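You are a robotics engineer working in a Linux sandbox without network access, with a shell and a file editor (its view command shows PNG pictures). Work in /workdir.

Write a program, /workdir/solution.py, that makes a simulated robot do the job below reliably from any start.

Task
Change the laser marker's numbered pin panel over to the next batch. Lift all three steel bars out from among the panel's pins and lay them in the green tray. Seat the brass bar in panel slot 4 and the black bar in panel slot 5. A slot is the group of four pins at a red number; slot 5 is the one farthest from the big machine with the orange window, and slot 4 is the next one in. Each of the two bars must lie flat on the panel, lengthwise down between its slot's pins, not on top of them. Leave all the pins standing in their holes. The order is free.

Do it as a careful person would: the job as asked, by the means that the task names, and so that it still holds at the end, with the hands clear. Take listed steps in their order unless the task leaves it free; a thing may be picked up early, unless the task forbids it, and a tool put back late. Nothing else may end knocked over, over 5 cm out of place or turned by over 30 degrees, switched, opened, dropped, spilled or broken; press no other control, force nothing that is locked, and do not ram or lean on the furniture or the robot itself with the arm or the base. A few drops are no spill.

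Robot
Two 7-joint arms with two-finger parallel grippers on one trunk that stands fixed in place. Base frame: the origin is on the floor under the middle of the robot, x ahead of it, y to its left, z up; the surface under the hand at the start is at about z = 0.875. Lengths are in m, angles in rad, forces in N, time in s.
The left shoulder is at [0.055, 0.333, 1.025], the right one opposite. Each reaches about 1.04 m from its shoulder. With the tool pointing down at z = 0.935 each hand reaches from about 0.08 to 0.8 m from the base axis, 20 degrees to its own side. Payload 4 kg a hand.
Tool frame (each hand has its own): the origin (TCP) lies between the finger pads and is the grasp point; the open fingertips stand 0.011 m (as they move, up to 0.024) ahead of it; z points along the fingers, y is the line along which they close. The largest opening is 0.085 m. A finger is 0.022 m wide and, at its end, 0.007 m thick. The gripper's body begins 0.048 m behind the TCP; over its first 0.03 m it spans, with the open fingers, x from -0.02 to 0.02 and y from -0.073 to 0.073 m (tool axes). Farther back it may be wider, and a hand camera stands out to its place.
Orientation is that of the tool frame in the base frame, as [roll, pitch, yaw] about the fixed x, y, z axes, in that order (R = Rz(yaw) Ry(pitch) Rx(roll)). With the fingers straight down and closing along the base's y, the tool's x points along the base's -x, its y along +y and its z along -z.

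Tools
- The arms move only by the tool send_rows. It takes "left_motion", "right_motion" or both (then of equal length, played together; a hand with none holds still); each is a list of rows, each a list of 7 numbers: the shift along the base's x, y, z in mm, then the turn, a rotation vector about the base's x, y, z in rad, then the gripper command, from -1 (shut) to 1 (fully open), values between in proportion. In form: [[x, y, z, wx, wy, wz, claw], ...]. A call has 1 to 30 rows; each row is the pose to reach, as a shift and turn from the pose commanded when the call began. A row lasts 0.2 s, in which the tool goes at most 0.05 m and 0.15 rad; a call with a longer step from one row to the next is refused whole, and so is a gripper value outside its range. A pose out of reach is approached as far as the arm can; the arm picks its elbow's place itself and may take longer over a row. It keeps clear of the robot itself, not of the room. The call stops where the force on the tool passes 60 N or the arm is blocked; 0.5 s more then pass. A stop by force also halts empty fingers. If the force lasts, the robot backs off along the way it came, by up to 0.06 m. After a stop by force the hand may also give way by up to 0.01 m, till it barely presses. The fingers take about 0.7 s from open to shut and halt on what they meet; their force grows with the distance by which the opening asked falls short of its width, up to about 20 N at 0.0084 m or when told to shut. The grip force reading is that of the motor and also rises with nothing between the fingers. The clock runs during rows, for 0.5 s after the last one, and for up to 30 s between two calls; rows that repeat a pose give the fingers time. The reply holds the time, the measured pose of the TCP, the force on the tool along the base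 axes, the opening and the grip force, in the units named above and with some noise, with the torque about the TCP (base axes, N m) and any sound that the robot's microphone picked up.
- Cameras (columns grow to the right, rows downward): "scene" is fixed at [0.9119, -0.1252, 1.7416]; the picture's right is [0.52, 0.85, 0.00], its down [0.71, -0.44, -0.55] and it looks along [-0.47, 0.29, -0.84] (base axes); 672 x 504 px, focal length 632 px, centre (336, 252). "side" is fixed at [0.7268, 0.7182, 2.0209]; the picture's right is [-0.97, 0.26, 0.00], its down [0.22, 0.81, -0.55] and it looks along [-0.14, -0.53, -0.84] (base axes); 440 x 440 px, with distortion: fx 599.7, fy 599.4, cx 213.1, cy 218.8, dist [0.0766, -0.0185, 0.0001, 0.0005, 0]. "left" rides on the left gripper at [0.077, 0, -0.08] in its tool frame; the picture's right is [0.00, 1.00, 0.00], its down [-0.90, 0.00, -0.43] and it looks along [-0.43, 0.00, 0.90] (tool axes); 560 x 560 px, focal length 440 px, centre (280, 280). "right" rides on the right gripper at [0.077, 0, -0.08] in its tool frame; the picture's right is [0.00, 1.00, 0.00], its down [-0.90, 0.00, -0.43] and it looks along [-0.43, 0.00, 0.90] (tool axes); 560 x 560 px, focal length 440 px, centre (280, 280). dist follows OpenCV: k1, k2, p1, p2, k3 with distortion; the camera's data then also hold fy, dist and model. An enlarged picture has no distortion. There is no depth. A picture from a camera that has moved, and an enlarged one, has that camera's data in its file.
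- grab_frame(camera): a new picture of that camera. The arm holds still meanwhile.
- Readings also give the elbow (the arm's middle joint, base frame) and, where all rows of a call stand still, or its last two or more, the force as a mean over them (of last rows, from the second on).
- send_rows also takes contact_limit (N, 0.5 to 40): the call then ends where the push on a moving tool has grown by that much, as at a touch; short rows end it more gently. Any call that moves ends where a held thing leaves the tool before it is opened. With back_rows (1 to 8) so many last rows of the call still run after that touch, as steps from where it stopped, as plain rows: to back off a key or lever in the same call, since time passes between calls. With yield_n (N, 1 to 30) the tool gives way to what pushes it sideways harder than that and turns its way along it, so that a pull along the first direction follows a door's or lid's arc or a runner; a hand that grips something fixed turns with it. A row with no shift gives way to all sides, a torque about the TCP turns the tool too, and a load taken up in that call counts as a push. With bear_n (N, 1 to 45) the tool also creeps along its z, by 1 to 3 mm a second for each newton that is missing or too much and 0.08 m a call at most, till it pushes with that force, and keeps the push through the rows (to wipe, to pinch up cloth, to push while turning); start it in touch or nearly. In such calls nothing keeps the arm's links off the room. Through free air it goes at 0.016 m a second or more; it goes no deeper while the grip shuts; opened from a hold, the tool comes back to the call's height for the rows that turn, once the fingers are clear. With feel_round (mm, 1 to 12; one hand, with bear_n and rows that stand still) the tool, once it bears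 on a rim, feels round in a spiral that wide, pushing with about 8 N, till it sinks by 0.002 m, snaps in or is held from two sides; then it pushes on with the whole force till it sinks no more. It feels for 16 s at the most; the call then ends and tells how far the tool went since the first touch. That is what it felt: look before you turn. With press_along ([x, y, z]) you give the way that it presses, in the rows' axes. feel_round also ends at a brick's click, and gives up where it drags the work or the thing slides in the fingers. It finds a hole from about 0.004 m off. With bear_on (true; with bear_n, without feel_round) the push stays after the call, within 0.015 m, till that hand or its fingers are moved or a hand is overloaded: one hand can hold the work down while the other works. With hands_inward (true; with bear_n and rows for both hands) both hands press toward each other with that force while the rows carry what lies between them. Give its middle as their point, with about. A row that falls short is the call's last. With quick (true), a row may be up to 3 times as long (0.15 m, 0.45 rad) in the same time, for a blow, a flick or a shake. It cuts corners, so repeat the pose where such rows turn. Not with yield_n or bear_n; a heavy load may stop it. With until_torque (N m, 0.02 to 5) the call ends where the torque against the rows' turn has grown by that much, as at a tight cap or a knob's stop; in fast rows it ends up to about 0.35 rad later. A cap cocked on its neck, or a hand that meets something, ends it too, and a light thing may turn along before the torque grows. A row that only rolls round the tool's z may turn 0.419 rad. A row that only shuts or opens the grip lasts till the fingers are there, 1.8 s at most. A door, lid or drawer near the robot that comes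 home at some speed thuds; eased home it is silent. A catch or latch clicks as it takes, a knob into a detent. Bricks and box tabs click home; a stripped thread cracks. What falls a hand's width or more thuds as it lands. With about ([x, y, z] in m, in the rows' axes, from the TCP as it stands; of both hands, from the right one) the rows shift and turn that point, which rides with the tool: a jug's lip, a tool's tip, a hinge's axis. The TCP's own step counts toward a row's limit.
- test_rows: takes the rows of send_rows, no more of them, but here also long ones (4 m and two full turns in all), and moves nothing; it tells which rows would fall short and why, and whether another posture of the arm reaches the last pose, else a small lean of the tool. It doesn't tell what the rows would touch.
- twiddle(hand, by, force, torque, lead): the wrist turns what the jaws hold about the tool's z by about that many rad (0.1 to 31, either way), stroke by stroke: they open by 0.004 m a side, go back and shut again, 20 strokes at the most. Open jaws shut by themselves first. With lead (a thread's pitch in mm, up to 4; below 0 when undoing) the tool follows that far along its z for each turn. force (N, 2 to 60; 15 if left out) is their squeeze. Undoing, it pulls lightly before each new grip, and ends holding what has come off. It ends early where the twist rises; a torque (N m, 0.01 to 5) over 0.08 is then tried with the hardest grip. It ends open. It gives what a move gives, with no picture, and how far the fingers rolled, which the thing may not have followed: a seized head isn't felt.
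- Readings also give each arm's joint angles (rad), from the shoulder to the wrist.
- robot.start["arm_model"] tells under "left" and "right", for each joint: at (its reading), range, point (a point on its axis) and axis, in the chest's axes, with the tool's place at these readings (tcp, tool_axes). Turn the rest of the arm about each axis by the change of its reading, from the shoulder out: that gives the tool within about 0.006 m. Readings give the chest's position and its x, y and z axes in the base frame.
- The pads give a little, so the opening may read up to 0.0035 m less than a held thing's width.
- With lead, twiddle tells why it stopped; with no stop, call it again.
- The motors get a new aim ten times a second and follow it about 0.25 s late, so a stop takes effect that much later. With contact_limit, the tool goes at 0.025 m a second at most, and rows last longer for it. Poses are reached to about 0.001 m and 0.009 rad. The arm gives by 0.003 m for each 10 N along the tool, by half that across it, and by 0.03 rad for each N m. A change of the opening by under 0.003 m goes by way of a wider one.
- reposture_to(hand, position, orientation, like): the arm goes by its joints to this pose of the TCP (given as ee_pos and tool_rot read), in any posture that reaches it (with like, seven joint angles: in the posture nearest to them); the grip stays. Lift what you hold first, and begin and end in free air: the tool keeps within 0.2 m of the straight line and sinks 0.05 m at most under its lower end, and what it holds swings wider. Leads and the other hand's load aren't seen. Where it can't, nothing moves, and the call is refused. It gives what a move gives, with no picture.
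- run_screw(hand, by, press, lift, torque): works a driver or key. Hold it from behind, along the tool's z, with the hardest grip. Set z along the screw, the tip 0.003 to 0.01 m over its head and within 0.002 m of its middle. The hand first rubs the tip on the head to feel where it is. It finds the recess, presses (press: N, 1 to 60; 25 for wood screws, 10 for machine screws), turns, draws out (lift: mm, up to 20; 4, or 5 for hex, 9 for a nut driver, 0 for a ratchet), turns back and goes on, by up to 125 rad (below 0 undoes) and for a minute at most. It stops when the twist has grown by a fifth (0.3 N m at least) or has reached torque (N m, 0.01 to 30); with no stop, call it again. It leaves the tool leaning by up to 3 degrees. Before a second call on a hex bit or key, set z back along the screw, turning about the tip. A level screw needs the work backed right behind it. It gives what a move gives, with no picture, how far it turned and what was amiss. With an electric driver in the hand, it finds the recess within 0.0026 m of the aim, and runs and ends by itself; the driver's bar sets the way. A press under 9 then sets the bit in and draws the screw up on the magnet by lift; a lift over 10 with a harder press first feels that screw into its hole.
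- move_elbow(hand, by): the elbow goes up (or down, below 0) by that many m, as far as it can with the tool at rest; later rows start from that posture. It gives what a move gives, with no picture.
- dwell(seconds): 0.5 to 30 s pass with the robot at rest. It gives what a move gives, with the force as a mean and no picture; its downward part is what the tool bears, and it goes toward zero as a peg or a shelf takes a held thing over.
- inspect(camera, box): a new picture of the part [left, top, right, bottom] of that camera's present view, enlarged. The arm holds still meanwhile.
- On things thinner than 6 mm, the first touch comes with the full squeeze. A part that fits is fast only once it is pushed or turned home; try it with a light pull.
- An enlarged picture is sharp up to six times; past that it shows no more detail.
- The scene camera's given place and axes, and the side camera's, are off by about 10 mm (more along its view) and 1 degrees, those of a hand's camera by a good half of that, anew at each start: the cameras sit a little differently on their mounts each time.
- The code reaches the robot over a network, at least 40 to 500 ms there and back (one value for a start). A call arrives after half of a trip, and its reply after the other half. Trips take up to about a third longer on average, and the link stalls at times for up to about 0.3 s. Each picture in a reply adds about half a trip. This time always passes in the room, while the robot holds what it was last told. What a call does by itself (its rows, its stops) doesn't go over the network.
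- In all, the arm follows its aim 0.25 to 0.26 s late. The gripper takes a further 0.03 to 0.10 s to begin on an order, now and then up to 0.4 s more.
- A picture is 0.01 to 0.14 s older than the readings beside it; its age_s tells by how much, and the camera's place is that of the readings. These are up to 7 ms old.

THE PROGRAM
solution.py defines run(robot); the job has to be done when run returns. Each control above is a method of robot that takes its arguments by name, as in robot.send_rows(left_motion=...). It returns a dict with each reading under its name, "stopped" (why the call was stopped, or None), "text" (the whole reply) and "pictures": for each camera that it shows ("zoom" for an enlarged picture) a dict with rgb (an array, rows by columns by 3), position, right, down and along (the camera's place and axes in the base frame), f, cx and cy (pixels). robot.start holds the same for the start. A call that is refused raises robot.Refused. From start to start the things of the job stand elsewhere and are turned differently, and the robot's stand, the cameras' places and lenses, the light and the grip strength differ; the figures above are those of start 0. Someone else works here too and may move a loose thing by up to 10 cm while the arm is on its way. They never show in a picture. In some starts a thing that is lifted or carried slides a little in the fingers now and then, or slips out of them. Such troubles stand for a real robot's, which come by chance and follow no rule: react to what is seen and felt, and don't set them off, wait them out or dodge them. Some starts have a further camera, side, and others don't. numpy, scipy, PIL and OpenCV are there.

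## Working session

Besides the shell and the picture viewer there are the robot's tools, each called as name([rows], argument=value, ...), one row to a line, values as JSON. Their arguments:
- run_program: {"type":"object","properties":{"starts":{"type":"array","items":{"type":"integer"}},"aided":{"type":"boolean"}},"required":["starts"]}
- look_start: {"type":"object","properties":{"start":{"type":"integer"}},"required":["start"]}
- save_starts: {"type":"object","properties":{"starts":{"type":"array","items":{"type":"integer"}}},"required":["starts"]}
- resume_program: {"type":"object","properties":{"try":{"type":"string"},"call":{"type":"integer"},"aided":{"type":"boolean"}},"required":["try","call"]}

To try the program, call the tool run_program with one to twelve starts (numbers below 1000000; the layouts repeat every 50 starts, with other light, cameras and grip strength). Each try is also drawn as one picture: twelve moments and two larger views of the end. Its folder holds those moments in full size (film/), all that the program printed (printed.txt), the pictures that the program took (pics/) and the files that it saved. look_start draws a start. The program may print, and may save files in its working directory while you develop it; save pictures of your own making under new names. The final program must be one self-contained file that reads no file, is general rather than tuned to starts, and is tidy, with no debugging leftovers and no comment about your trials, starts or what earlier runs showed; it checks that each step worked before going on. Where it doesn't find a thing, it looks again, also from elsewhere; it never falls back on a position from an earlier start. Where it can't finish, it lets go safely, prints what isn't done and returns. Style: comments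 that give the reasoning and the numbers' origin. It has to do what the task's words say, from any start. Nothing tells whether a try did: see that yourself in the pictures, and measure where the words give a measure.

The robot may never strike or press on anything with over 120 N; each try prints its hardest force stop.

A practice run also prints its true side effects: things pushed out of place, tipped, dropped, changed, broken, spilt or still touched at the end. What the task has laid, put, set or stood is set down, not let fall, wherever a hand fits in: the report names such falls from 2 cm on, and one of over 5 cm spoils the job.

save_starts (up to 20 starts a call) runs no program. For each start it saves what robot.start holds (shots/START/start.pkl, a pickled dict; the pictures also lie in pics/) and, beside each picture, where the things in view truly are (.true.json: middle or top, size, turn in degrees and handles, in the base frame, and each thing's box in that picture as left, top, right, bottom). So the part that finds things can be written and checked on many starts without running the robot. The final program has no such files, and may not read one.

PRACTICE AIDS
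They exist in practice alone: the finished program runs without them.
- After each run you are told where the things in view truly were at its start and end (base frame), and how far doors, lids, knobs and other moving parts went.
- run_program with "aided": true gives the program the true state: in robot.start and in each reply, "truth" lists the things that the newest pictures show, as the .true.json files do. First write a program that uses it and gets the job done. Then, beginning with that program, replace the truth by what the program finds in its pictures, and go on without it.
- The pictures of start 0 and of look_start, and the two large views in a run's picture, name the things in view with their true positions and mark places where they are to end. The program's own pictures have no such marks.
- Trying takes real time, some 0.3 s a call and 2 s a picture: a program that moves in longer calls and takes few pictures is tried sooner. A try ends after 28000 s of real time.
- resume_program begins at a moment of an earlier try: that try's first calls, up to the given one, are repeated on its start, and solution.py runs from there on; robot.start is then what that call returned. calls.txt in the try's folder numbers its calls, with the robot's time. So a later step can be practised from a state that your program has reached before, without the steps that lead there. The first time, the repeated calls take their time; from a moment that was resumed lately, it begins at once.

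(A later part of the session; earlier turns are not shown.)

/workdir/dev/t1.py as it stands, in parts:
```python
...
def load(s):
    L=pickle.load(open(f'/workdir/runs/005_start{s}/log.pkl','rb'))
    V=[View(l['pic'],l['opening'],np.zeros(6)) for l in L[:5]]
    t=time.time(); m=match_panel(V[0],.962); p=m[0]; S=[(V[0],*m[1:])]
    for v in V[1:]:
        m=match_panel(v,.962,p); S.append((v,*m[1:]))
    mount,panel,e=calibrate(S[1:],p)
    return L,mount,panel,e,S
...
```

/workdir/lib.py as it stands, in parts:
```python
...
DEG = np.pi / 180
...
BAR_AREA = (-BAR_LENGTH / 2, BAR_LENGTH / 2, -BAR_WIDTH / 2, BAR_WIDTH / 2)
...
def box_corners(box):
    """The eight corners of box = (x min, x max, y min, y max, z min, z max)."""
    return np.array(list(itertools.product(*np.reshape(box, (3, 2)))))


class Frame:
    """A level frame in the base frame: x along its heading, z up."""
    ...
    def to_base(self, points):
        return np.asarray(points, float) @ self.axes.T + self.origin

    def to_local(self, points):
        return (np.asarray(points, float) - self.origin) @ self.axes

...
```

run_program(starts=[35,36,37,38,39])

```text
start 35: the program ran to its end; ended at 270 s after 134 calls; force stops 0; side effects: none; picture: runs/029_start35/film.png
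truly, at the start (base frame, m): steel bar middle [0.725, 0.179, 0.965], turned 135.0 degrees; done tray top [0.411, -0.112, 0.88], turned -27.0 degrees; brass bar middle [0.509, 0.014, 0.878], turned 135.0 degrees; panel slot 4 top [0.722, 0.176, 0.962], turned 135.0 degrees; black aluminium bar middle [0.58, -0.057, 0.88], turned 135.0 degrees; panel slot 5 top [0.672, 0.227, 0.962], turned 135.0 degrees; steel bar middle [0.773, 0.126, 0.965], turned 135.0 degrees; steel bar middle [0.823, 0.075, 0.965], turned 135.0 degrees; marked-parts tray middle [0.411, -0.112, 0.882], turned -27.0 degrees; locating pin middle [0.646, 0.216, 0.963], turned 135.0 degrees; locating pin middle [0.661, 0.201, 0.963], turned 135.0 degrees; locating pin middle [0.683, 0.253, 0.963], turned 135.0 degrees; locating pin middle [0.696, 0.165, 0.963], turned 135.0 degrees; locating pin middle [0.698, 0.238, 0.963], turned 135.0 degrees
truly, at the end (base frame, m): steel bar middle [0.369, -0.091, 0.883], turned -162.0 degrees; done tray top [0.412, -0.112, 0.88], turned -26.0 degrees; brass bar middle [0.724, 0.178, 0.965], turned 135.0 degrees; panel slot 4 top [0.722, 0.176, 0.962], turned 135.0 degrees; black aluminium bar middle [0.672, 0.228, 0.965], turned 135.0 degrees; panel slot 5 top [0.672, 0.227, 0.962], turned 135.0 degrees; steel bar middle [0.413, -0.113, 0.883], turned -177.0 degrees; steel bar middle [0.453, -0.133, 0.884], turned -177.0 degrees; gauge lever middle [0.356, 0.753, 1.07], turned to -0.0 degrees (shut 0.0, open 30.0); gauge plunger middle [0.392, 0.717, 1.012], slid to -0.0 (shut 0.0, open 0.014); marked-parts tray middle [0.412, -0.112, 0.882], turned -26.0 degrees; degreaser spray middle [0.251, 0.774, 1.01], turned -60.0 degrees; thickness gauge middle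 [0.375, 0.7, 0.98], turned 135.0 degrees; station three button flap middle [0.613, -0.494, 0.893], turned to -0.0 degrees (shut 0.0, open 115.0); parts scale middle [0.53, 0.573, 0.884], turned 135.0 degrees; station three start button middle [0.618, -0.499, 0.891], slid to -0.0 (shut 0.0, open 0.004)
truly, parts that move: gauge lever turns from 0 (shut) to 30 (open) degrees: -0 at the start, -0 to -0 on the way, -0 at the end; gauge plunger slides from 0 (shut) to 14 (open) mm: -0 at the start, -0 to -0 on the way, -0 at the end; parts scale tare button slides from 0 (shut) to 2 (open) mm: -0 at the start, -0 to -0 on the way, -0 at the end; station three button flap turns from 0 (shut) to 115 (open) degrees: -0 at the start, -0 to -0 on the way, -0 at the end; station three start button slides from 0 (shut) to 4 (open) mm: -0 at the start, -0 to -0 on the way, -0 at the end; station two button flap turns from 0 (shut) to 115 (open) degrees: -0 at the start, -0 to -0 on the way, -0 at the end; station two start button slides from 0 (shut) to 4 (open) mm: -0 at the start, -0 to -0 on the way, -0 at the end
The panel is changed over.

start 36: the program ran to its end; ended at 221 s after 110 calls; force stops 0; side effects: none; picture: runs/029_start36/film.png
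truly, at the start (base frame, m): steel bar middle [0.725, 0.179, 0.965], turned 135.0 degrees; done tray top [0.465, -0.173, 0.881], turned 37.0 degrees; brass bar middle [0.509, 0.014, 0.878], turned 135.0 degrees; panel slot 4 top [0.722, 0.176, 0.962], turned 135.0 degrees; black aluminium bar middle [0.578, -0.064, 0.88], turned 19.0 degrees; panel slot 5 top [0.672, 0.227, 0.962], turned 135.0 degrees; steel bar middle [0.773, 0.126, 0.965], turned 135.0 degrees; steel bar middle [0.823, 0.075, 0.965], turned 135.0 degrees; locating pin middle [0.646, 0.216, 0.963], turned 135.0 degrees; locating pin middle [0.661, 0.201, 0.963], turned 135.0 degrees; locating pin middle [0.683, 0.253, 0.963], turned 135.0 degrees; locating pin middle [0.698, 0.238, 0.963], turned 135.0 degrees; locating pin middle [0.696, 0.165, 0.963], turned 135.0 degrees; locating pin middle [0.711, 0.15, 0.963], turned 135.0 degrees; marked-parts tray middle [0.465, -0.173, 0.883], turned 37.0 degrees; locating pin middle [0.733, 0.202, 0.963], turned 135.0 degrees
truly, at the end (base frame, m): steel bar middle [0.513, -0.138, 0.885], turned -143.0 degrees; done tray top [0.465, -0.172, 0.881], turned 37.0 degrees; brass bar middle [0.722, 0.176, 0.965], turned 135.0 degrees; panel slot 4 top [0.722, 0.176, 0.962], turned 135.0 degrees; black aluminium bar middle [0.672, 0.227, 0.965], turned -45.0 degrees; panel slot 5 top [0.672, 0.227, 0.962], turned 135.0 degrees; steel bar middle [0.465, -0.174, 0.883], turned -142.0 degrees; steel bar middle [0.418, -0.209, 0.882], turned -143.0 degrees; marked-parts tray middle [0.465, -0.173, 0.883], turned 37.0 degrees; degreaser spray middle [0.251, 0.774, 1.01], turned -60.0 degrees; thickness gauge middle [0.375, 0.7, 0.98], turned 135.0 degrees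; station three button flap middle [0.613, -0.494, 0.893], turned to -0.0 degrees (shut 0.0, open 115.0); parts scale middle [0.53, 0.573, 0.884], turned 135.0 degrees; station two button flap middle [0.79, -0.317, 0.893], turned to -0.0 degrees (shut 0.0, open 115.0)
truly, parts that move: station three button flap turns from 0 (shut) to 115 (open) degrees: -0 at the start, -0 to -0 on the way, -0 at the end; station two button flap turns from 0 (shut) to 115 (open) degrees: -0 at the start, -0 to -0 on the way, -0 at the end; station two start button slides from 0 (shut) to 4 (open) mm: -0 at the start, -0 to -0 on the way, -0 at the end
The panel is changed over.

start 37: the program ran to its end; ended at 358 s after 161 calls; force stops 0; side effects: none; picture: runs/029_start37/film.png
truly, at the start (base frame, m): steel bar middle [0.725, 0.179, 0.965], turned 135.0 degrees; done tray top [0.4, -0.054, 0.879], turned -104.0 degrees; brass bar middle [0.509, 0.014, 0.878], turned 135.0 degrees; panel slot 4 top [0.722, 0.176, 0.962], turned 135.0 degrees; black aluminium bar middle [0.58, -0.057, 0.88], turned 135.0 degrees; panel slot 5 top [0.672, 0.227, 0.962], turned 135.0 degrees; steel bar middle [0.773, 0.126, 0.965], turned 135.0 degrees; steel bar middle [0.823, 0.075, 0.965], turned 135.0 degrees; locating pin middle [0.646, 0.216, 0.963], turned 135.0 degrees; marked-parts tray middle [0.4, -0.054, 0.881], turned -104.0 degrees; locating pin middle [0.661, 0.201, 0.963], turned 135.0 degrees; locating pin middle [0.683, 0.253, 0.963], turned 135.0 degrees; locating pin middle [0.698, 0.238, 0.963], turned 135.0 degrees; locating pin middle [0.696, 0.165, 0.963], turned 135.0 degrees; locating pin middle [0.711, 0.15, 0.963], turned 135.0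 degrees; locating pin middle [0.733, 0.202, 0.963], turned 135.0 degrees
truly, at the end (base frame, m): steel bar middle [0.4, -0.056, 0.882], turned -135.0 degrees; done tray top [0.4, -0.054, 0.879], turned -104.0 degrees; brass bar middle [0.723, 0.177, 0.965], turned 135.0 degrees; panel slot 4 top [0.722, 0.176, 0.962], turned 135.0 degrees; black aluminium bar middle [0.672, 0.228, 0.965], turned 135.0 degrees; panel slot 5 top [0.672, 0.227, 0.962], turned 135.0 degrees; steel bar middle [0.412, -0.011, 0.882], turned -135.0 degrees; steel bar middle [0.392, -0.099, 0.882], turned -135.0 degrees; marked-parts tray middle [0.4, -0.054, 0.881], turned -104.0 degrees; thickness gauge middle [0.375, 0.7, 0.98], turned 135.0 degrees; station three button flap middle [0.613, -0.494, 0.893], turned to -0.0 degrees (shut 0.0, open 115.0); station three start button middle [0.618, -0.499, 0.891], slid to -0.0 (shut 0.0, open 0.004); parts scale middle [0.53, 0.573, 0.884], turned 135.0 degrees; station two button flap middle [0.79, -0.317, 0.893], turned to -0.0 degrees (shut 0.0, open 115.0); rubber stamp middle [0.523, 0.778, 0.914], turned 135.0 degrees; station two start button middle [0.795, -0.322, 0.891], slid to -0.0 (shut 0.0, open 0.004)
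truly, parts that move: station three button flap turns from 0 (shut) to 115 (open) degrees: -0 at the start, -0 to -0 on the way, -0 at the end; station three start button slides from 0 (shut) to 4 (open) mm: -0 at the start, -0 to -0 on the way, -0 at the end; station two button flap turns from 0 (shut) to 115 (open) degrees: -0 at the start, -0 to -0 on the way, -0 at the end; station two start button slides from 0 (shut) to 4 (open) mm: -0 at the start, -0 to -0 on the way, -0 at the end
Setback: stopped in row 10 (right hand): the held thing left the tool; the commanded pose is now the measured one
The panel is changed over.

start 38: the program ran to its end; ended at 289 s after 114 calls; force stops 0; side effects: none; picture: runs/029_start38/film.png
truly, at the start (base frame, m): steel bar middle [0.69, 0.215, 0.965], turned 135.0 degrees; done tray top [0.453, -0.139, 0.881], turned 19.0 degrees; brass bar middle [0.474, 0.049, 0.878], turned 135.0 degrees; panel slot 4 top [0.687, 0.212, 0.962], turned 135.0 degrees; black aluminium bar middle [0.529, -0.031, 0.88], turned -136.0 degrees; panel slot 5 top [0.636, 0.262, 0.962], turned 135.0 degrees; steel bar middle [0.737, 0.161, 0.965], turned 135.0 degrees; steel bar middle [0.788, 0.111, 0.965], turned 135.0 degrees; marked-parts tray middle [0.452, -0.139, 0.883], turned 19.0 degrees; locating pin middle [0.61, 0.251, 0.963], turned 135.0 degrees; locating pin middle [0.625, 0.236, 0.963], turned 135.0 degrees; locating pin middle [0.647, 0.288, 0.963], turned 135.0 degrees; locating pin middle [0.661, 0.201, 0.963], turned 135.0 degrees; locating pin middle [0.662, 0.273, 0.963], turned 135.0 degrees; locating pin middle [0.676, 0.186, 0.963], turned 135.0 degrees; locating pin middle [0.711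, 0.15, 0.963], turned 135.0 degrees
truly, at the end (base frame, m): steel bar middle [0.494, -0.126, 0.884], turned -161.0 degrees; done tray top [0.452, -0.139, 0.881], turned 19.0 degrees; brass bar middle [0.687, 0.212, 0.965], turned 135.0 degrees; panel slot 4 top [0.687, 0.212, 0.962], turned 135.0 degrees; black aluminium bar middle [0.636, 0.264, 0.965], turned 135.0 degrees; panel slot 5 top [0.636, 0.262, 0.962], turned 135.0 degrees; steel bar middle [0.452, -0.141, 0.884], turned -161.0 degrees; steel bar middle [0.394, -0.158, 0.883], turned -161.0 degrees; marked-parts tray middle [0.452, -0.139, 0.883], turned 19.0 degrees; degreaser spray middle [0.216, 0.81, 1.01], turned -60.0 degrees; thickness gauge middle [0.339, 0.735, 0.98], turned 135.0 degrees; parts scale middle [0.495, 0.608, 0.884], turned 135.0 degrees; station three button flap middle [0.577, -0.459, 0.893], turned to -0.0 degrees (shut 0.0, open 115.0); station three start button middle [0.583, -0.464, 0.891], slid to -0.0 (shut 0.0, open 0.004); station two button flap middle [0.754, -0.282, 0.893], turned to -0.0 degrees (shut 0.0, open 115.0); station two start button middle [0.759, -0.287, 0.891], slid to -0.0 (shut 0.0, open 0.004)
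truly, parts that move: station three button flap turns from 0 (shut) to 115 (open) degrees: -0 at the start, -0 to -0 on the way, -0 at the end; station three start button slides from 0 (shut) to 4 (open) mm: -0 at the start, -0 to -0 on the way, -0 at the end; station two button flap turns from 0 (shut) to 115 (open) degrees: -0 at the start, -0 to -0 on the way, -0 at the end; station two start button slides from 0 (shut) to 4 (open) mm: -0 at the start, -0 to -0 on the way, -0 at the end
The panel is changed over.

start 39: the program ran to its end; ended at 310 s after 139 calls; force stops 0; side effects: none; picture: runs/029_start39/film.png
truly, at the start (base frame, m): steel bar middle [0.725, 0.25, 0.965], turned 135.0 degrees; done tray top [0.409, 0.076, 0.879], turned 42.0 degrees; brass bar middle [0.509, 0.085, 0.878], turned 135.0 degrees; panel slot 4 top [0.722, 0.247, 0.962], turned 135.0 degrees; black aluminium bar middle [0.605, 0.024, 0.88], turned 110.0 degrees; panel slot 5 top [0.672, 0.298, 0.962], turned 135.0 degrees; steel bar middle [0.773, 0.196, 0.965], turned 135.0 degrees; steel bar middle [0.823, 0.146, 0.965], turned 135.0 degrees; marked-parts tray middle [0.409, 0.076, 0.881], turned 42.0 degrees; locating pin middle [0.646, 0.287, 0.963], turned 135.0 degrees; locating pin middle [0.661, 0.272, 0.963], turned 135.0 degrees; locating pin middle [0.683, 0.324, 0.963], turned 135.0 degrees; locating pin middle [0.698, 0.309, 0.963], turned 135.0 degrees; locating pin middle [0.696, 0.236, 0.963], turned 135.0 degrees; locating pin middle [0.711, 0.221, 0.963], turned 135.0 degrees
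truly, at the end (base frame, m): steel bar middle [0.374, 0.049, 0.882], turned -138.0 degrees; done tray top [0.409, 0.076, 0.879], turned 42.0 degrees; brass bar middle [0.724, 0.248, 0.965], turned -45.0 degrees; panel slot 4 top [0.722, 0.247, 0.962], turned 135.0 degrees; black aluminium bar middle [0.671, 0.297, 0.965], turned 135.0 degrees; panel slot 5 top [0.672, 0.298, 0.962], turned 135.0 degrees; steel bar middle [0.408, 0.077, 0.882], turned -138.0 degrees; steel bar middle [0.441, 0.108, 0.882], turned -137.0 degrees; gauge lever middle [0.356, 0.823, 1.07], turned to -0.0 degrees (shut 0.0, open 30.0); gauge plunger middle [0.392, 0.788, 1.012], slid to -0.0 (shut 0.0, open 0.014); marked-parts tray middle [0.409, 0.076, 0.881], turned 42.0 degrees; degreaser spray middle [0.251, 0.845, 1.01], turned -60.0 degrees; thickness gauge middle [0.375, 0.771, 0.98], turned 135.0 degrees; parts scale middle [0.53, 0.643, 0.884], turned 135.0 degrees; glass cleaner spray middle [0.191, 0.955, 1.01], turned -75.0 degrees
truly, parts that move: gauge lever turns from 0 (shut) to 30 (open) degrees: -0 at the start, -0 to -0 on the way, -0 at the end; gauge plunger slides from 0 (shut) to 14 (open) mm: -0 at the start, -0 to -0 on the way, -0 at the end
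The panel is changed over.
```

run_program(starts=[40,41,42,43,44,45,46,47,48,49])

```text
start 40: the program ran to its end; ended at 257 s after 118 calls; force stops 0; side effects: none; picture: runs/030_start40/film.png
truly, at the start (base frame, m): steel bar middle [0.69, 0.215, 0.965], turned 135.0 degrees; done tray top [0.395, -0.061, 0.88], turned 134.0 degrees; brass bar middle [0.474, 0.049, 0.878], turned 135.0 degrees; panel slot 4 top [0.687, 0.212, 0.962], turned 135.0 degrees; black aluminium bar middle [0.544, -0.021, 0.88], turned 135.0 degrees; panel slot 5 top [0.636, 0.262, 0.962], turned 135.0 degrees; steel bar middle [0.737, 0.161, 0.965], turned 135.0 degrees; steel bar middle [0.788, 0.111, 0.965], turned 135.0 degrees; marked-parts tray middle [0.394, -0.061, 0.882], turned 134.0 degrees; locating pin middle [0.61, 0.251, 0.963], turned 135.0 degrees; locating pin middle [0.625, 0.236, 0.963], turned 135.0 degrees; locating pin middle [0.647, 0.288, 0.963], turned 135.0 degrees; locating pin middle [0.661, 0.201, 0.963], turned 135.0 degrees; locating pin middle [0.662, 0.273, 0.963], turned 135.0 degrees; locating pin middle [0.676, 0.186, 0.963], turned 135.0 degrees; locating pin middle [0.698, 0.238, 0.963], turned 135.0 degrees
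truly, at the end (base frame, m): steel bar middle [0.429, -0.088, 0.884], turned -167.0 degrees; done tray top [0.395, -0.061, 0.88], turned 134.0 degrees; brass bar middle [0.688, 0.211, 0.965], turned 135.0 degrees; panel slot 4 top [0.687, 0.212, 0.962], turned 135.0 degrees; black aluminium bar middle [0.635, 0.262, 0.965], turned 135.0 degrees; panel slot 5 top [0.636, 0.262, 0.962], turned 135.0 degrees; steel bar middle [0.387, -0.083, 0.883], turned -137.0 degrees; steel bar middle [0.374, -0.017, 0.883], turned -151.0 degrees; marked-parts tray middle [0.394, -0.061, 0.882], turned 134.0 degrees; degreaser spray middle [0.216, 0.81, 1.01], turned -60.0 degrees; thickness gauge middle [0.339, 0.735, 0.98], turned 135.0 degrees; parts scale middle [0.495, 0.608, 0.884], turned 135.0 degrees; glass cleaner spray middle [0.156, 0.919, 1.01], turned -75.0 degrees; station three button flap middle [0.577, -0.459, 0.893], turned to -0.0 degrees (shut 0.0, open 115.0); station three start button middle [0.583, -0.464, 0.891], slid to -0.0 (shut 0.0, open 0.004); parts scale tare button middle [0.517, 0.708, 0.894], slid to -0.0 (shut 0.0, open 0.002)
truly, parts that move: parts scale tare button slides from 0 (shut) to 2 (open) mm: -0 at the start, -0 to -0 on the way, -0 at the end; station three button flap turns from 0 (shut) to 115 (open) degrees: -0 at the start, -0 to -0 on the way, -0 at the end; station three start button slides from 0 (shut) to 4 (open) mm: -0 at the start, -0 to -0 on the way, -0 at the end; station two button flap turns from 0 (shut) to 115 (open) degrees: -0 at the start, -0 to -0 on the way, -0 at the end; station two start button slides from 0 (shut) to 4 (open) mm: -0 at the start, -0 to -0 on the way, -0 at the end
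The panel is changed over.

start 41: the program ran to its end; ended at 245 s after 111 calls; force stops 0; side effects: none; picture: runs/030_start41/film.png
truly, at the start (base frame, m): steel bar middle [0.69, 0.215, 0.965], turned 135.0 degrees; done tray top [0.435, -0.131, 0.881], turned -26.0 degrees; brass bar middle [0.474, 0.049, 0.878], turned 135.0 degrees; panel slot 4 top [0.687, 0.212, 0.962], turned 135.0 degrees; black aluminium bar middle [0.537, -0.003, 0.88], turned 154.0 degrees; panel slot 5 top [0.636, 0.262, 0.962], turned 135.0 degrees; steel bar middle [0.737, 0.161, 0.965], turned 135.0 degrees; steel bar middle [0.788, 0.111, 0.965], turned 135.0 degrees; marked-parts tray middle [0.435, -0.131, 0.883], turned -26.0 degrees; locating pin middle [0.61, 0.251, 0.963], turned 135.0 degrees; locating pin middle [0.625, 0.236, 0.963], turned 135.0 degrees; locating pin middle [0.647, 0.288, 0.963], turned 135.0 degrees; locating pin middle [0.661, 0.201, 0.963], turned 135.0 degrees; locating pin middle [0.662, 0.273, 0.963], turned 135.0 degrees; locating pin middle [0.676, 0.186, 0.963], turned 135.0 degrees; locating pin middle [0.698, 0.238, 0.963], turned 135.0 degrees
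truly, at the end (base frame, m): steel bar middle [0.452, -0.14, 0.883], turned -176.0 degrees; done tray top [0.435, -0.131, 0.881], turned -26.0 degrees; brass bar middle [0.687, 0.212, 0.965], turned 135.0 degrees; panel slot 4 top [0.687, 0.212, 0.962], turned 135.0 degrees; black aluminium bar middle [0.636, 0.263, 0.965], turned 135.0 degrees; panel slot 5 top [0.636, 0.262, 0.962], turned 135.0 degrees; steel bar middle [0.491, -0.16, 0.884], turned 169.0 degrees; steel bar middle [0.41, -0.119, 0.883], turned -160.0 degrees; gauge lever middle [0.321, 0.788, 1.07], turned to -0.0 degrees (shut 0.0, open 30.0); marked-parts tray middle [0.435, -0.131, 0.883], turned -26.0 degrees; gauge plunger middle [0.356, 0.752, 1.012], slid to -0.0 (shut 0.0, open 0.014); degreaser spray middle [0.216, 0.81, 1.01], turned -60.0 degrees; thickness gauge middle [0.339, 0.735, 0.98], turned 135.0 degrees; parts scale middle [0.495, 0.608, 0.884], turned 135.0 degrees; glass cleaner spray middle [0.156, 0.919, 1.01], turned -75.0 degrees; station three button flap middle [0.577, -0.459, 0.893], turned to -0.0 degrees (shut 0.0, open 115.0)
truly, parts that move: gauge lever turns from 0 (shut) to 30 (open) degrees: -0 at the start, -0 to -0 on the way, -0 at the end; gauge plunger slides from 0 (shut) to 14 (open) mm: -0 at the start, -0 to -0 on the way, -0 at the end; station three button flap turns from 0 (shut) to 115 (open) degrees: -0 at the start, -0 to -0 on the way, -0 at the end; station two button flap turns from 0 (shut) to 115 (open) degrees: -0 at the start, -0 to -0 on the way, -0 at the end; station two start button slides from 0 (shut) to 4 (open) mm: -0 at the start, -0 to -0 on the way, -0 at the end; station three start button slides from 0 (shut) to 4 (open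) mm: -0 at the start, -0 to -0 on the way, -0 at the end
The panel is changed over.

start 42: the program ran to its end; ended at 381 s after 186 calls; force stops 0; side effects: none; picture: runs/030_start42/film.png
truly, at the start (base frame, m): steel bar middle [0.725, 0.25, 0.965], turned 135.0 degrees; done tray top [0.414, -0.045, 0.88], turned -68.0 degrees; brass bar middle [0.509, 0.085, 0.878], turned 135.0 degrees; panel slot 4 top [0.722, 0.247, 0.962], turned 135.0 degrees; black aluminium bar middle [0.576, 0.036, 0.88], turned 157.0 degrees; panel slot 5 top [0.672, 0.298, 0.962], turned 135.0 degrees; steel bar middle [0.773, 0.196, 0.965], turned 135.0 degrees; steel bar middle [0.823, 0.146, 0.965], turned 135.0 degrees; marked-parts tray middle [0.414, -0.045, 0.882], turned -68.0 degrees; locating pin middle [0.646, 0.287, 0.963], turned 135.0 degrees; locating pin middle [0.661, 0.272, 0.963], turned 135.0 degrees; locating pin middle [0.683, 0.324, 0.963], turned 135.0 degrees; locating pin middle [0.698, 0.309, 0.963], turned 135.0 degrees
truly, at the end (base frame, m): steel bar middle [0.391, -0.035, 0.883], turned -159.0 degrees; done tray top [0.414, -0.045, 0.88], turned -68.0 degrees; brass bar middle [0.725, 0.248, 0.965], turned 135.0 degrees; panel slot 4 top [0.722, 0.247, 0.962], turned 135.0 degrees; black aluminium bar middle [0.671, 0.299, 0.965], turned 135.0 degrees; panel slot 5 top [0.672, 0.298, 0.962], turned 135.0 degrees; steel bar middle [0.403, 0.002, 0.883], turned 51.0 degrees; steel bar middle [0.43, -0.085, 0.883], turned -174.0 degrees; marked-parts tray middle [0.414, -0.045, 0.882], turned -68.0 degrees; thickness gauge middle [0.375, 0.771, 0.98], turned 135.0 degrees; station three button flap middle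 [0.613, -0.423, 0.893], turned to -0.0 degrees (shut 0.0, open 115.0); station three start button middle [0.618, -0.428, 0.891], slid to -0.0 (shut 0.0, open 0.004); parts scale middle [0.53, 0.643, 0.884], turned 135.0 degrees; station two button flap middle [0.79, -0.246, 0.893], turned to -0.0 degrees (shut 0.0, open 115.0); station two start button middle [0.795, -0.252, 0.891], slid to -0.0 (shut 0.0, open 0.004)
truly, parts that move: station one button flap turns from 0 (shut) to 115 (open) degrees: -0 at the start, -0 to -0 on the way, -0 at the end; station one start button slides from 0 (shut) to 4 (open) mm: -0 at the start, -0 to -0 on the way, -0 at the end; station two button flap turns from 0 (shut) to 115 (open) degrees: -0 at the start, -0 to -0 on the way, -0 at the end; station two start button slides from 0 (shut) to 4 (open) mm: -0 at the start, -0 to -0 on the way, -0 at the end; station three button flap turns from 0 (shut) to 115 (open) degrees: -0 at the start, -0 to -0 on the way, -0 at the end; station three start button slides from 0 (shut) to 4 (open) mm: -0 at the start, -0 to -0 on the way, -0 at the end; station two upper jaw slides from 0 (shut) to 4 (open) mm: -0 at the start, -0 to -0 on the way, -0 at the end; station two lower jaw slides from 0 (shut) to 4 (open) mm: -0 at the start, -0 to -0 on the way, -0 at the end
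Setback: stopped in row 9 (right hand): the held thing left the tool; the commanded pose is now the measured one
Setback: the bar or the tray is no longer where it was
The panel is changed over.

start 43: the program ran to its end; ended at 238 s after 110 calls; force stops 0; side effects: none; picture: runs/030_start43/film.png
truly, at the start (base frame, m): steel bar middle [0.69, 0.285, 0.965], turned 135.0 degrees; done tray top [0.37, -0.021, 0.88], turned 38.0 degrees; brass bar middle [0.474, 0.12, 0.878], turned 135.0 degrees; panel slot 4 top [0.687, 0.282, 0.962], turned 135.0 degrees; black aluminium bar middle [0.532, 0.042, 0.88], turned 180.0 degrees; panel slot 5 top [0.636, 0.333, 0.962], turned 135.0 degrees; steel bar middle [0.737, 0.232, 0.965], turned 135.0 degrees; steel bar middle [0.788, 0.181, 0.965], turned 135.0 degrees; marked-parts tray middle [0.37, -0.021, 0.882], turned 38.0 degrees; locating pin middle [0.61, 0.322, 0.963], turned 135.0 degrees; locating pin middle [0.625, 0.307, 0.963], turned 135.0 degrees
truly, at the end (base frame, m): steel bar middle [0.336, -0.05, 0.882], turned -141.0 degrees; done tray top [0.371, -0.021, 0.88], turned 38.0 degrees; brass bar middle [0.687, 0.283, 0.965], turned 135.0 degrees; panel slot 4 top [0.687, 0.282, 0.962], turned 135.0 degrees; black aluminium bar middle [0.637, 0.332, 0.965], turned 135.0 degrees; panel slot 5 top [0.636, 0.333, 0.962], turned 135.0 degrees; steel bar middle [0.405, 0.005, 0.883], turned -141.0 degrees; steel bar middle [0.37, -0.022, 0.883], turned -141.0 degrees; marked-parts tray middle [0.371, -0.021, 0.882], turned 38.0 degrees; gauge lever middle [0.321, 0.859, 1.07], turned to -0.0 degrees (shut 0.0, open 30.0); gauge plunger middle [0.356, 0.823,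 1.012], slid to -0.0 (shut 0.0, open 0.014); thickness gauge middle [0.339, 0.806, 0.98], turned 135.0 degrees; degreaser spray middle [0.216, 0.88, 1.01], turned -60.0 degrees; parts scale middle [0.495, 0.679, 0.884], turned 135.0 degrees; station three button flap middle [0.577, -0.388, 0.893], turned to -0.0 degrees (shut 0.0, open 115.0); station three start button middle [0.583, -0.393, 0.891], slid to -0.0 (shut 0.0, open 0.004)
truly, parts that move: gauge lever turns from 0 (shut) to 30 (open) degrees: -0 at the start, -0 to -0 on the way, -0 at the end; gauge plunger slides from 0 (shut) to 14 (open) mm: -0 at the start, -0 to -0 on the way, -0 at the end; parts scale tare button slides from 0 (shut) to 2 (open) mm: -0 at the start, -0 to -0 on the way, -0 at the end; station three button flap turns from 0 (shut) to 115 (open) degrees: -0 at the start, -0 to -0 on the way, -0 at the end; station three start button slides from 0 (shut) to 4 (open) mm: -0 at the start, -0 to -0 on the way, -0 at the end
The panel is changed over.

start 44: the program ran to its end; ended at 257 s after 112 calls; force stops 0; side effects: none; picture: runs/030_start44/film.png
truly, at the start (base frame, m): steel bar middle [0.725, 0.179, 0.965], turned 135.0 degrees; done tray top [0.451, -0.164, 0.88], turned -164.0 degrees; brass bar middle [0.509, 0.014, 0.878], turned 135.0 degrees; panel slot 4 top [0.722, 0.176, 0.962], turned 135.0 degrees; black aluminium bar middle [0.563, -0.057, 0.88], turned -114.0 degrees; panel slot 5 top [0.672, 0.227, 0.962], turned 135.0 degrees; steel bar middle [0.773, 0.126, 0.965], turned 135.0 degrees; steel bar middle [0.823, 0.075, 0.965], turned 135.0 degrees; marked-parts tray middle [0.451, -0.164, 0.882], turned -164.0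 degrees; locating pin middle [0.646, 0.216, 0.963], turned 135.0 degrees; locating pin middle [0.661, 0.201, 0.963], turned 135.0 degrees; locating pin middle [0.683, 0.253, 0.963], turned 135.0 degrees; locating pin middle [0.698, 0.238, 0.963], turned 135.0 degrees; locating pin middle [0.696, 0.165, 0.963], turned 135.0 degrees; locating pin middle [0.711, 0.15, 0.963], turned 135.0 degrees; locating pin middle [0.733, 0.202, 0.963], turned 135.0 degrees
truly, at the end (base frame, m): steel bar middle [0.508, -0.146, 0.884], turned -164.0 degrees; done tray top [0.452, -0.164, 0.88], turned -164.0 degrees; brass bar middle [0.723, 0.178, 0.965], turned 135.0 degrees; panel slot 4 top [0.722, 0.176, 0.962], turned 135.0 degrees; black aluminium bar middle [0.672, 0.227, 0.965], turned -45.0 degrees; panel slot 5 top [0.672, 0.227, 0.962], turned 135.0 degrees; steel bar middle [0.45, -0.163, 0.883], turned -164.0 degrees; steel bar middle [0.407, -0.176, 0.883], turned -163.0 degrees; gauge lever middle [0.356, 0.753, 1.07], turned to -0.0 degrees (shut 0.0, open 30.0); marked-parts tray middle [0.452, -0.164, 0.882], turned -164.0 degrees; gauge plunger middle [0.392, 0.717, 1.012], slid to -0.0 (shut 0.0, open 0.014); degreaser spray middle [0.251, 0.774, 1.01], turned -60.0 degrees; thickness gauge middle [0.375, 0.7, 0.98], turned 135.0 degrees; glass cleaner spray middle [0.191, 0.884, 1.01], turned -75.0 degrees; parts scale middle [0.53, 0.573, 0.884], turned 135.0 degrees; rubber stamp middle [0.523, 0.778, 0.914], turned 135.0 degrees
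truly, parts that move: gauge lever turns from 0 (shut) to 30 (open) degrees: -0 at the start, -0 to -0 on the way, -0 at the end; gauge plunger slides from 0 (shut) to 14 (open) mm: -0 at the start, -0 to -0 on the way, -0 at the end
The panel is changed over.

start 45: the program ran to its end; ended at 249 s after 120 calls; force stops 0; side effects: none; picture: runs/030_start45/film.png
truly, at the start (base frame, m): steel bar middle [0.69, 0.215, 0.965], turned 135.0 degrees; done tray top [0.416, -0.127, 0.88], turned 158.0 degrees; brass bar middle [0.474, 0.049, 0.878], turned 135.0 degrees; panel slot 4 top [0.687, 0.212, 0.962], turned 135.0 degrees; black aluminium bar middle [0.523, -0.033, 0.88], turned 100.0 degrees; panel slot 5 top [0.636, 0.262, 0.962], turned 135.0 degrees; steel bar middle [0.737, 0.161, 0.965], turned 135.0 degrees; steel bar middle [0.788, 0.111, 0.965], turned 135.0 degrees; marked-parts tray middle [0.416, -0.127, 0.882], turned 158.0 degrees; locating pin middle [0.61, 0.251, 0.963], turned 135.0 degrees; locating pin middle [0.625, 0.236, 0.963], turned 135.0 degrees; locating pin middle [0.647, 0.288, 0.963], turned 135.0 degrees; locating pin middle [0.661, 0.201, 0.963], turned 135.0 degrees; locating pin middle [0.662, 0.273, 0.963], turned 135.0 degrees
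truly, at the end (base frame, m): steel bar middle [0.431, -0.13, 0.884], turned -172.0 degrees; done tray top [0.414, -0.126, 0.88], turned 158.0 degrees; brass bar middle [0.687, 0.213, 0.965], turned 135.0 degrees; panel slot 4 top [0.687, 0.212, 0.962], turned 135.0 degrees; black aluminium bar middle [0.635, 0.261, 0.965], turned 135.0 degrees; panel slot 5 top [0.636, 0.262, 0.962], turned 135.0 degrees; steel bar middle [0.469, -0.15, 0.884], turned 172.0 degrees; steel bar middle [0.389, -0.114, 0.883], turned -158.0 degrees; gauge lever middle [0.321, 0.788, 1.07], turned to -0.0 degrees (shut 0.0, open 30.0); marked-parts tray middle [0.414, -0.126, 0.882], turned 158.0 degrees; gauge plunger middle [0.356, 0.752, 1.012], slid to -0.0 (shut 0.0, open 0.014); degreaser spray middle [0.216, 0.81, 1.01], turned -60.0 degrees; thickness gauge middle [0.339, 0.735, 0.98], turned 135.0 degrees; parts scale middle [0.495, 0.608, 0.884], turned 135.0 degrees; glass cleaner spray middle [0.156, 0.919, 1.01], turned -75.0 degrees; rubber stamp middle [0.488, 0.813, 0.914], turned 135.0 degrees
truly, parts that move: gauge lever turns from 0 (shut) to 30 (open) degrees: -0 at the start, -0 to -0 on the way, -0 at the end; gauge plunger slides from 0 (shut) to 14 (open) mm: -0 at the start, -0 to -0 on the way, -0 at the end
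The panel is changed over.

start 46: the program ran to its end; ended at 249 s after 114 calls; force stops 0; side effects: none; picture: runs/030_start46/film.png
truly, at the start (base frame, m): steel bar middle [0.725, 0.179, 0.965], turned 135.0 degrees; done tray top [0.523, -0.231, 0.88], turned 55.0 degrees; brass bar middle [0.509, 0.014, 0.878], turned 135.0 degrees; panel slot 4 top [0.722, 0.176, 0.962], turned 135.0 degrees; black aluminium bar middle [0.602, -0.063, 0.88], turned -176.0 degrees; panel slot 5 top [0.672, 0.227, 0.962], turned 135.0 degrees; steel bar middle [0.773, 0.126, 0.965], turned 135.0 degrees; steel bar middle [0.823, 0.075, 0.965], turned 135.0 degrees; marked-parts tray middle [0.523, -0.231, 0.882], turned 55.0 degrees; locating pin middle [0.646, 0.216, 0.963], turned 135.0 degrees; locating pin middle [0.661, 0.201, 0.963], turned 135.0 degrees; locating pin middle [0.696, 0.165, 0.963], turned 135.0 degrees; locating pin middle [0.683, 0.253, 0.963], turned 135.0 degrees; locating pin middle [0.698, 0.238, 0.963], turned 135.0 degrees; locating pin middle [0.711, 0.15, 0.963], turned 135.0 degrees
truly, at the end (base frame, m): steel bar middle [0.522, -0.231, 0.883], turned -139.0 degrees; done tray top [0.523, -0.231, 0.88], turned 55.0 degrees; brass bar middle [0.722, 0.178, 0.965], turned 135.0 degrees; panel slot 4 top [0.722, 0.176, 0.962], turned 135.0 degrees; black aluminium bar middle [0.673, 0.227, 0.965], turned 135.0 degrees; panel slot 5 top [0.672, 0.227, 0.962], turned 135.0 degrees; steel bar middle [0.558, -0.183, 0.884], turned 56.0 degrees; steel bar middle [0.487, -0.279, 0.883], turned -139.0 degrees; gauge plunger middle [0.392, 0.717, 1.012], slid to -0.0 (shut 0.0, open 0.014); marked-parts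 tray middle [0.523, -0.231, 0.882], turned 55.0 degrees; degreaser spray middle [0.251, 0.774, 1.01], turned -60.0 degrees; thickness gauge middle [0.375, 0.7, 0.98], turned 135.0 degrees; glass cleaner spray middle [0.191, 0.884, 1.01], turned -75.0 degrees; station three button flap middle [0.613, -0.494, 0.893], turned to -0.0 degrees (shut 0.0, open 115.0); parts scale middle [0.53, 0.573, 0.884], turned 135.0 degrees; station three start button middle [0.618, -0.499, 0.891], slid to -0.0 (shut 0.0, open 0.004)
truly, parts that move: gauge plunger slides from 0 (shut) to 14 (open) mm: -0 at the start, -0 to -0 on the way, -0 at the end; parts scale tare button slides from 0 (shut) to 2 (open) mm: -0 at the start, -0 to -0 on the way, -0 at the end; station three button flap turns from 0 (shut) to 115 (open) degrees: -0 at the start, -0 to -0 on the way, -0 at the end; station three start button slides from 0 (shut) to 4 (open) mm: -0 at the start, -0 to -0 on the way, -0 at the end; station two button flap turns from 0 (shut) to 115 (open) degrees: -0 at the start, -0 to -0 on the way, -0 at the end; station two start button slides from 0 (shut) to 4 (open) mm: -0 at the start, -0 to -0 on the way, -0 at the end
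The panel is changed over.

start 47: the program ran to its end; ended at 247 s after 112 calls; force stops 0; side effects: none; picture: runs/030_start47/film.png
truly, at the start (base frame, m): steel bar middle [0.725, 0.179, 0.965], turned 135.0 degrees; done tray top [0.479, -0.197, 0.88], turned 77.0 degrees; brass bar middle [0.509, 0.014, 0.878], turned 135.0 degrees; panel slot 4 top [0.722, 0.176, 0.962], turned 135.0 degrees; black aluminium bar middle [0.553, -0.062, 0.88], turned 79.0 degrees; panel slot 5 top [0.672, 0.227, 0.962], turned 135.0 degrees; steel bar middle [0.773, 0.126, 0.965], turned 135.0 degrees; steel bar middle [0.823, 0.075, 0.965], turned 135.0 degrees; marked-parts tray middle [0.479, -0.197, 0.882], turned 77.0 degrees; locating pin middle [0.646, 0.216, 0.963], turned 135.0 degrees; locating pin middle [0.661, 0.201, 0.963], turned 135.0 degrees; locating pin middle [0.683, 0.253, 0.963], turned 135.0 degrees; locating pin middle [0.696, 0.165, 0.963], turned 135.0 degrees; locating pin middle [0.698, 0.238, 0.963], turned 135.0 degrees; locating pin middle [0.711, 0.15, 0.963], turned 135.0 degrees
truly, at the end (base frame, m): steel bar middle [0.487, -0.156, 0.884], turned -134.0 degrees; done tray top [0.479, -0.196, 0.88], turned 77.0 degrees; brass bar middle [0.723, 0.176, 0.965], turned 135.0 degrees; panel slot 4 top [0.722, 0.176, 0.962], turned 135.0 degrees; black aluminium bar middle [0.673, 0.228, 0.965], turned 135.0 degrees; panel slot 5 top [0.672, 0.227, 0.962], turned 135.0 degrees; steel bar middle [0.468, -0.244, 0.883], turned -134.0 degrees; steel bar middle [0.477, -0.2, 0.883], turned -133.0 degrees; gauge lever middle [0.356, 0.753, 1.07], turned to -0.0 degrees (shut 0.0, open 30.0); marked-parts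 tray middle [0.479, -0.196, 0.882], turned 77.0 degrees; gauge plunger middle [0.392, 0.717, 1.012], slid to -0.0 (shut 0.0, open 0.014); degreaser spray middle [0.251, 0.774, 1.01], turned -60.0 degrees; thickness gauge middle [0.375, 0.7, 0.98], turned 135.0 degrees; glass cleaner spray middle [0.191, 0.884, 1.01], turned -75.0 degrees; station three button flap middle [0.613, -0.494, 0.893], turned to -0.0 degrees (shut 0.0, open 115.0); parts scale middle [0.53, 0.573, 0.884], turned 135.0 degrees
truly, parts that move: gauge lever turns from 0 (shut) to 30 (open) degrees: -0 at the start, -0 to -0 on the way, -0 at the end; gauge plunger slides from 0 (shut) to 14 (open) mm: -0 at the start, -0 to -0 on the way, -0 at the end; station three button flap turns from 0 (shut) to 115 (open) degrees: -0 at the start, -0 to -0 on the way, -0 at the end; station three start button slides from 0 (shut) to 4 (open) mm: -0 at the start, -0 to -0 on the way, -0 at the end; station two button flap turns from 0 (shut) to 115 (open) degrees: -0 at the start, -0 to -0 on the way, -0 at the end; station two start button slides from 0 (shut) to 4 (open) mm: -0 at the start, -0 to -0 on the way, -0 at the end
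The panel is changed over.

start 48: the program ran to its end; ended at 297 s after 125 calls; force stops 0; side effects: none; picture: runs/030_start48/film.png
truly, at the start (base frame, m): steel bar middle [0.69, 0.215, 0.965], turned 135.0 degrees; done tray top [0.426, -0.114, 0.881], turned -82.0 degrees; brass bar middle [0.474, 0.049, 0.878], turned 135.0 degrees; panel slot 4 top [0.687, 0.212, 0.962], turned 135.0 degrees; black aluminium bar middle [0.562, -0.023, 0.88], turned 52.0 degrees; panel slot 5 top [0.636, 0.262, 0.962], turned 135.0 degrees; steel bar middle [0.737, 0.161, 0.965], turned 135.0 degrees; steel bar middle [0.788, 0.111, 0.965], turned 135.0 degrees; marked-parts tray middle [0.426, -0.114, 0.883], turned -82.0 degrees; locating pin middle [0.61, 0.251, 0.963], turned 135.0 degrees; locating pin middle [0.625, 0.236, 0.963], turned 135.0 degrees; locating pin middle [0.647, 0.288, 0.963], turned 135.0 degrees; locating pin middle [0.661, 0.201, 0.963], turned 135.0 degrees; locating pin middle [0.662, 0.273, 0.963], turned 135.0 degrees; locating pin middle [0.676, 0.186, 0.963], turned 135.0 degrees; locating pin middle [0.698, 0.238, 0.963], turned 135.0 degrees
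truly, at the end (base frame, m): steel bar middle [0.452, -0.155, 0.884], turned 175.0 degrees; done tray top [0.428, -0.113, 0.881], turned -80.0 degrees; brass bar middle [0.689, 0.212, 0.965], turned 135.0 degrees; panel slot 4 top [0.687, 0.212, 0.962], turned 135.0 degrees; black aluminium bar middle [0.637, 0.264, 0.965], turned 135.0 degrees; panel slot 5 top [0.636, 0.262, 0.962], turned 135.0 degrees; steel bar middle [0.422, -0.082, 0.884], turned 55.0 degrees; steel bar middle [0.416, -0.145, 0.883], turned -156.0 degrees; gauge lever middle [0.321, 0.788, 1.07], turned to -0.0 degrees (shut 0.0, open 30.0); marked-parts tray middle [0.428, -0.113, 0.883], turned -80.0 degrees; gauge plunger middle [0.356, 0.752, 1.012], slid to -0.0 (shut 0.0, open 0.014); degreaser spray middle [0.216, 0.81, 1.01], turned -60.0 degrees; thickness gauge middle [0.339, 0.735, 0.98], turned 135.0 degrees; parts scale middle [0.495, 0.608, 0.884], turned 135.0 degrees; glass cleaner spray middle [0.156, 0.919, 1.01], turned -75.0 degrees; parts scale tare button middle [0.517, 0.708, 0.894], slid to -0.0 (shut 0.0, open 0.002)
truly, parts that move: gauge lever turns from 0 (shut) to 30 (open) degrees: -0 at the start, -0 to -0 on the way, -0 at the end; gauge plunger slides from 0 (shut) to 14 (open) mm: -0 at the start, -0 to -0 on the way, -0 at the end; parts scale tare button slides from 0 (shut) to 2 (open) mm: -0 at the start, -0 to -0 on the way, -0 at the end; station two button flap turns from 0 (shut) to 115 (open) degrees: -0 at the start, -0 to -0 on the way, -0 at the end; station two start button slides from 0 (shut) to 4 (open) mm: -0 at the start, -0 to -0 on the way, -0 at the end
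The panel is changed over.

start 49: the program ran to its end; ended at 335 s after 154 calls; force stops 0; side effects: none; picture: runs/030_start49/film.png
truly, at the start (base frame, m): steel bar middle [0.69, 0.215, 0.965], turned 135.0 degrees; done tray top [0.625, -0.151, 0.88], turned -71.0 degrees; brass bar middle [0.474, 0.049, 0.878], turned 135.0 degrees; panel slot 4 top [0.687, 0.212, 0.962], turned 135.0 degrees; black aluminium bar middle [0.544, -0.021, 0.88], turned 135.0 degrees; panel slot 5 top [0.636, 0.262, 0.962], turned 135.0 degrees; steel bar middle [0.737, 0.161, 0.965], turned 135.0 degrees; steel bar middle [0.788, 0.111, 0.965], turned 135.0 degrees; locating pin middle [0.61, 0.251, 0.963], turned 135.0 degrees; locating pin middle [0.625, 0.236, 0.963], turned 135.0 degrees; locating pin middle [0.647, 0.288, 0.963], turned 135.0 degrees; locating pin middle [0.662, 0.273, 0.963], turned 135.0 degrees; locating pin middle [0.661, 0.201, 0.963], turned 135.0 degrees; marked-parts tray middle [0.625, -0.151, 0.882], turned -71.0 degrees; locating pin middle [0.676, 0.186, 0.963], turned 135.0 degrees; locating pin middle [0.698, 0.238, 0.963], turned 135.0 degrees
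truly, at the end (base frame, m): steel bar middle [0.614, -0.111, 0.884], turned 140.0 degrees; done tray top [0.625, -0.151, 0.88], turned -71.0 degrees; brass bar middle [0.687, 0.213, 0.965], turned 135.0 degrees; panel slot 4 top [0.687, 0.212, 0.962], turned 135.0 degrees; black aluminium bar middle [0.636, 0.264, 0.965], turned 135.0 degrees; panel slot 5 top [0.636, 0.262, 0.962], turned 135.0 degrees; steel bar middle [0.628, -0.152, 0.883], turned 139.0 degrees; steel bar middle [0.646, -0.194, 0.883], turned 140.0 degrees; gauge lever middle [0.321, 0.788, 1.07], turned to -0.0 degrees (shut 0.0, open 30.0); gauge plunger middle [0.356, 0.752, 1.012], slid to -0.0 (shut 0.0, open 0.014); degreaser spray middle [0.216, 0.81, 1.01], turned -60.0 degrees; thickness gauge middle [0.339, 0.735, 0.98], turned 135.0 degrees; marked-parts tray middle [0.625, -0.151, 0.882], turned -71.0 degrees; parts scale middle [0.495, 0.608, 0.884], turned 135.0 degrees; glass cleaner spray middle [0.156, 0.919, 1.01], turned -75.0 degrees; station three button flap middle [0.577, -0.459, 0.893], turned to -0.0 degrees (shut 0.0, open 115.0)
truly, parts that move: gauge lever turns from 0 (shut) to 30 (open) degrees: -0 at the start, -0 to -0 on the way, -0 at the end; gauge plunger slides from 0 (shut) to 14 (open) mm: -0 at the start, -0 to -0 on the way, -0 at the end; station three button flap turns from 0 (shut) to 115 (open) degrees: -0 at the start, -0 to -0 on the way, -0 at the end; station three start button slides from 0 (shut) to 4 (open) mm: -0 at the start, -0 to -0 on the way, -0 at the end; station two button flap turns from 0 (shut) to 115 (open) degrees: -0 at the start, -0 to -0 on the way, -0 at the end; station one button flap turns from 0 (shut) to 115 (open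) degrees: -0 at the start, -0 to -0 on the way, -0 at the end
Setback: stopped in row 9 (right hand): the held thing left the tool; the commanded pose is now the measured one
The panel is changed over.
```

```bash
cd /workdir && ls runs/030_start42 runs/030_start42/pics | head -30; ls runs/030_start42/pics | wc -l; grep -n -i "grab" runs/030_start42/calls.txt | head -30 | cut -c1-80 | tr '\n' ';'; python - <<'EOF'
import numpy as np
D={35:((.412,-.112,-26),[(.369,-.091,-162),(.413,-.113,-177),(.453,-.133,-177)]),
36:((.465,-.172,37),[(.513,-.138,-143),(.465,-.174,-142),(.418,-.209,-143)]),
37:((.4,-.054,-104),[(.4,-.056,-135),(.412,-.011,-135),(.392,-.099,-135)]),
38:((.452,-.139,19),[(.494,-.126,-161),(.452,-.141,-161),(.394,-.158,-161)]),
39:((.409,.076,42),[(.374,.049,-138),(.408,.077,-138),(.441,.108,-137)]),
40:((.395,-.061,134),[(.429,-.088,-167),(.387,-.083,-137),(.374,-.017,-151)]),
41:((.435,-.131,-26),[(.452,-.14,-176),(.491,-.16,169),(.41,-.119,-160)]),
42:((.414,-.045,-68),[(.391,-.035,-159),(.403,.002,51),(.43,-.085,-174)]),
43:((.371,-.021,38),[(.336,-.05,-141),(.405,.005,-141),(.37,-.022,-141)]),
44:((.452,-.164,-164),[(.508,-.146,-164),(.45,-.163,-164),(.407,-.176,-163)]),
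45:((.414,-.126,158),[(.431,-.13,-172),(.469,-.15,172),(.389,-.114,-158)]),
46:((.523,-.231,55),[(.522,-.231,-139),(.558,-.183,56),(.487,-.279,-139)]),
47:((.479,-.196,77),[(.487,-.156,-134),(.468,-.244,-134),(.477,-.2,-133)]),
48:((.428,-.113,-80),[(.452,-.155,175),(.422,-.082,55),(.416,-.145,-156)]),
49:((.625,-.151,-71),[(.614,-.111,140),(.628,-.152,139),(.646,-.194,140)])}
from lib import *
print()
for s,(t,B) in D.items():
    T=Frame([t[0],t[1],0],t[2]*DEG); m=[]
    for x,y,a in B:
        c=T.to_local(Frame([x,y,0],(a-90)*DEG).to_base(box_corners(BAR_AREA+(0,0))))
        m.append(round(1000*min(.091-abs(c[:,0]).max(),.046-abs(c[:,1]).max())))
    print(s,'mm to inner wall',m)
EOF
```

```text
runs/030_start42:
calls.txt
film
film.png
pics
printed.txt
solution.py

runs/030_start42/pics:
000_left.json
000_left.png
000_right.json
000_right.png
000_scene.json
000_scene.png
000_side.json
000_side.png
006_right.json
006_right.png
009_right.json
009_right.png
013_right.json
013_right.png
015_right.json
015_right.png
018_right.json
018_right.png
020_right.json
020_right.png
023_right.json
116
5:5 11.9 s grab_frame;7:7 15.4 s grab_frame;10:10 20.4 s grab_frame;12:12 23.5 s grab_frame;14:14 25.8 s grab_frame;16:16 28.4 s grab_frame;18:18 30.9 s grab_frame;20:20 35.0 s grab_frame;22:22 40.1 s grab_frame;24:24 44.2 s grab_frame;28:28 52.8 s grab_frame;33:33 66.5 s grab_frame;37:37 73.7 s grab_frame;41:41 80.1 s grab_frame;47:47 94.8 s grab_frame;51:51 102.2 s grab_frame;59:59 125.4 s grab_frame;65:65 140.1 s grab_frame;69:69 147.7 s grab_frame;74:74 154.5 s grab_frame;79:79 166.1 s grab_frame;85:85 176.6 s grab_frame;92:92 188.2 s grab_frame;97:97 199.3 s grab_frame;104:104 213.3 s grab_frame;106:106 217.4 s grab_frame;108:108 222.6 s grab_frame;110:110 226.8 s grab_frame;113:113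 231.9 s grab_frame;115:115 236.3 s grab_frame;
35 mm to inner wall [14, 12, 11]
36 mm to inner wall [9, 9, 10]
37 mm to inner wall [12, 11, 10]
38 mm to inner wall [10, 9, 10]
39 mm to inner wall [8, 10, 9]
40 mm to inner wall [15, 18, 9]
41 mm to inner wall [12, 9, 17]
42 mm to inner wall [21, 10, 12]
43 mm to inner wall [10, 10, 11]
44 mm to inner wall [9, 9, 10]
45 mm to inner wall [10, 9, 15]
46 mm to inner wall [10, 10, 9]
47 mm to inner wall [11, 13, 11]
48 mm to inner wall [10, 16, 14]
49 mm to inner wall [10, 10, 7]
```

```bash
cd /workdir/dev && cat ../runs/030_start42/pics/023_right.json | head -c 400; echo; python - <<'EOF'
import glob,json,numpy as np,cv2
tiles=[]
for s in range(35,50):
    d=glob.glob(f'/workdir/runs/0[23][90]_start{s}')[-1]
    fs=sorted(glob.glob(d+'/pics/*_right.json'))
    P=[np.array((lambda j:j.get('position') or j['camera']['position'])(json.load(open(f)))) for f in fs]
    # last survey: the last place where the two slot views of the first survey recur
    k=max(i for i in range(len(P)-3) if np.linalg.norm(P[i]-P[7])<.004 and np.linalg.norm(P[i+1]-P[8])<.004)
    a,b,c=[cv2.imread(fs[i].replace('.json','.png')) for i in (k,k+1,k+3)]
    t=np.hstack([b[170:370,100:460],a[170:370,60:540],cv2.resize(c[:440],(255,200),interpolation=cv2.INTER_AREA)])
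    t=cv2.resize(t,None,fx=.68,fy=.68,interpolation=cv2.INTER_AREA)
    cv2.putText(t,str(s),(3,18),0,.6,(0,0,255),2); tiles.append(np.pad(t,((2,2),(2,2),(0,0))))
tiles.append(tiles[0]*0)
cv2.imwrite('/workdir/m1.png',np.vstack([np.hstack(tiles[i:i+2]) for i in range(0,16,2)]))
EOF
```

```text
{"position": [0.7742, 0.1586, 1.1735], "right": [0.7066, -0.7076, 0.0008], "down": [-0.678, -0.6774, -0.2854], "along": [0.2025, 0.2011, -0.9584], "f": 440.3, "cx": 280.0, "cy": 280.0, "age_s": 0.016}
```

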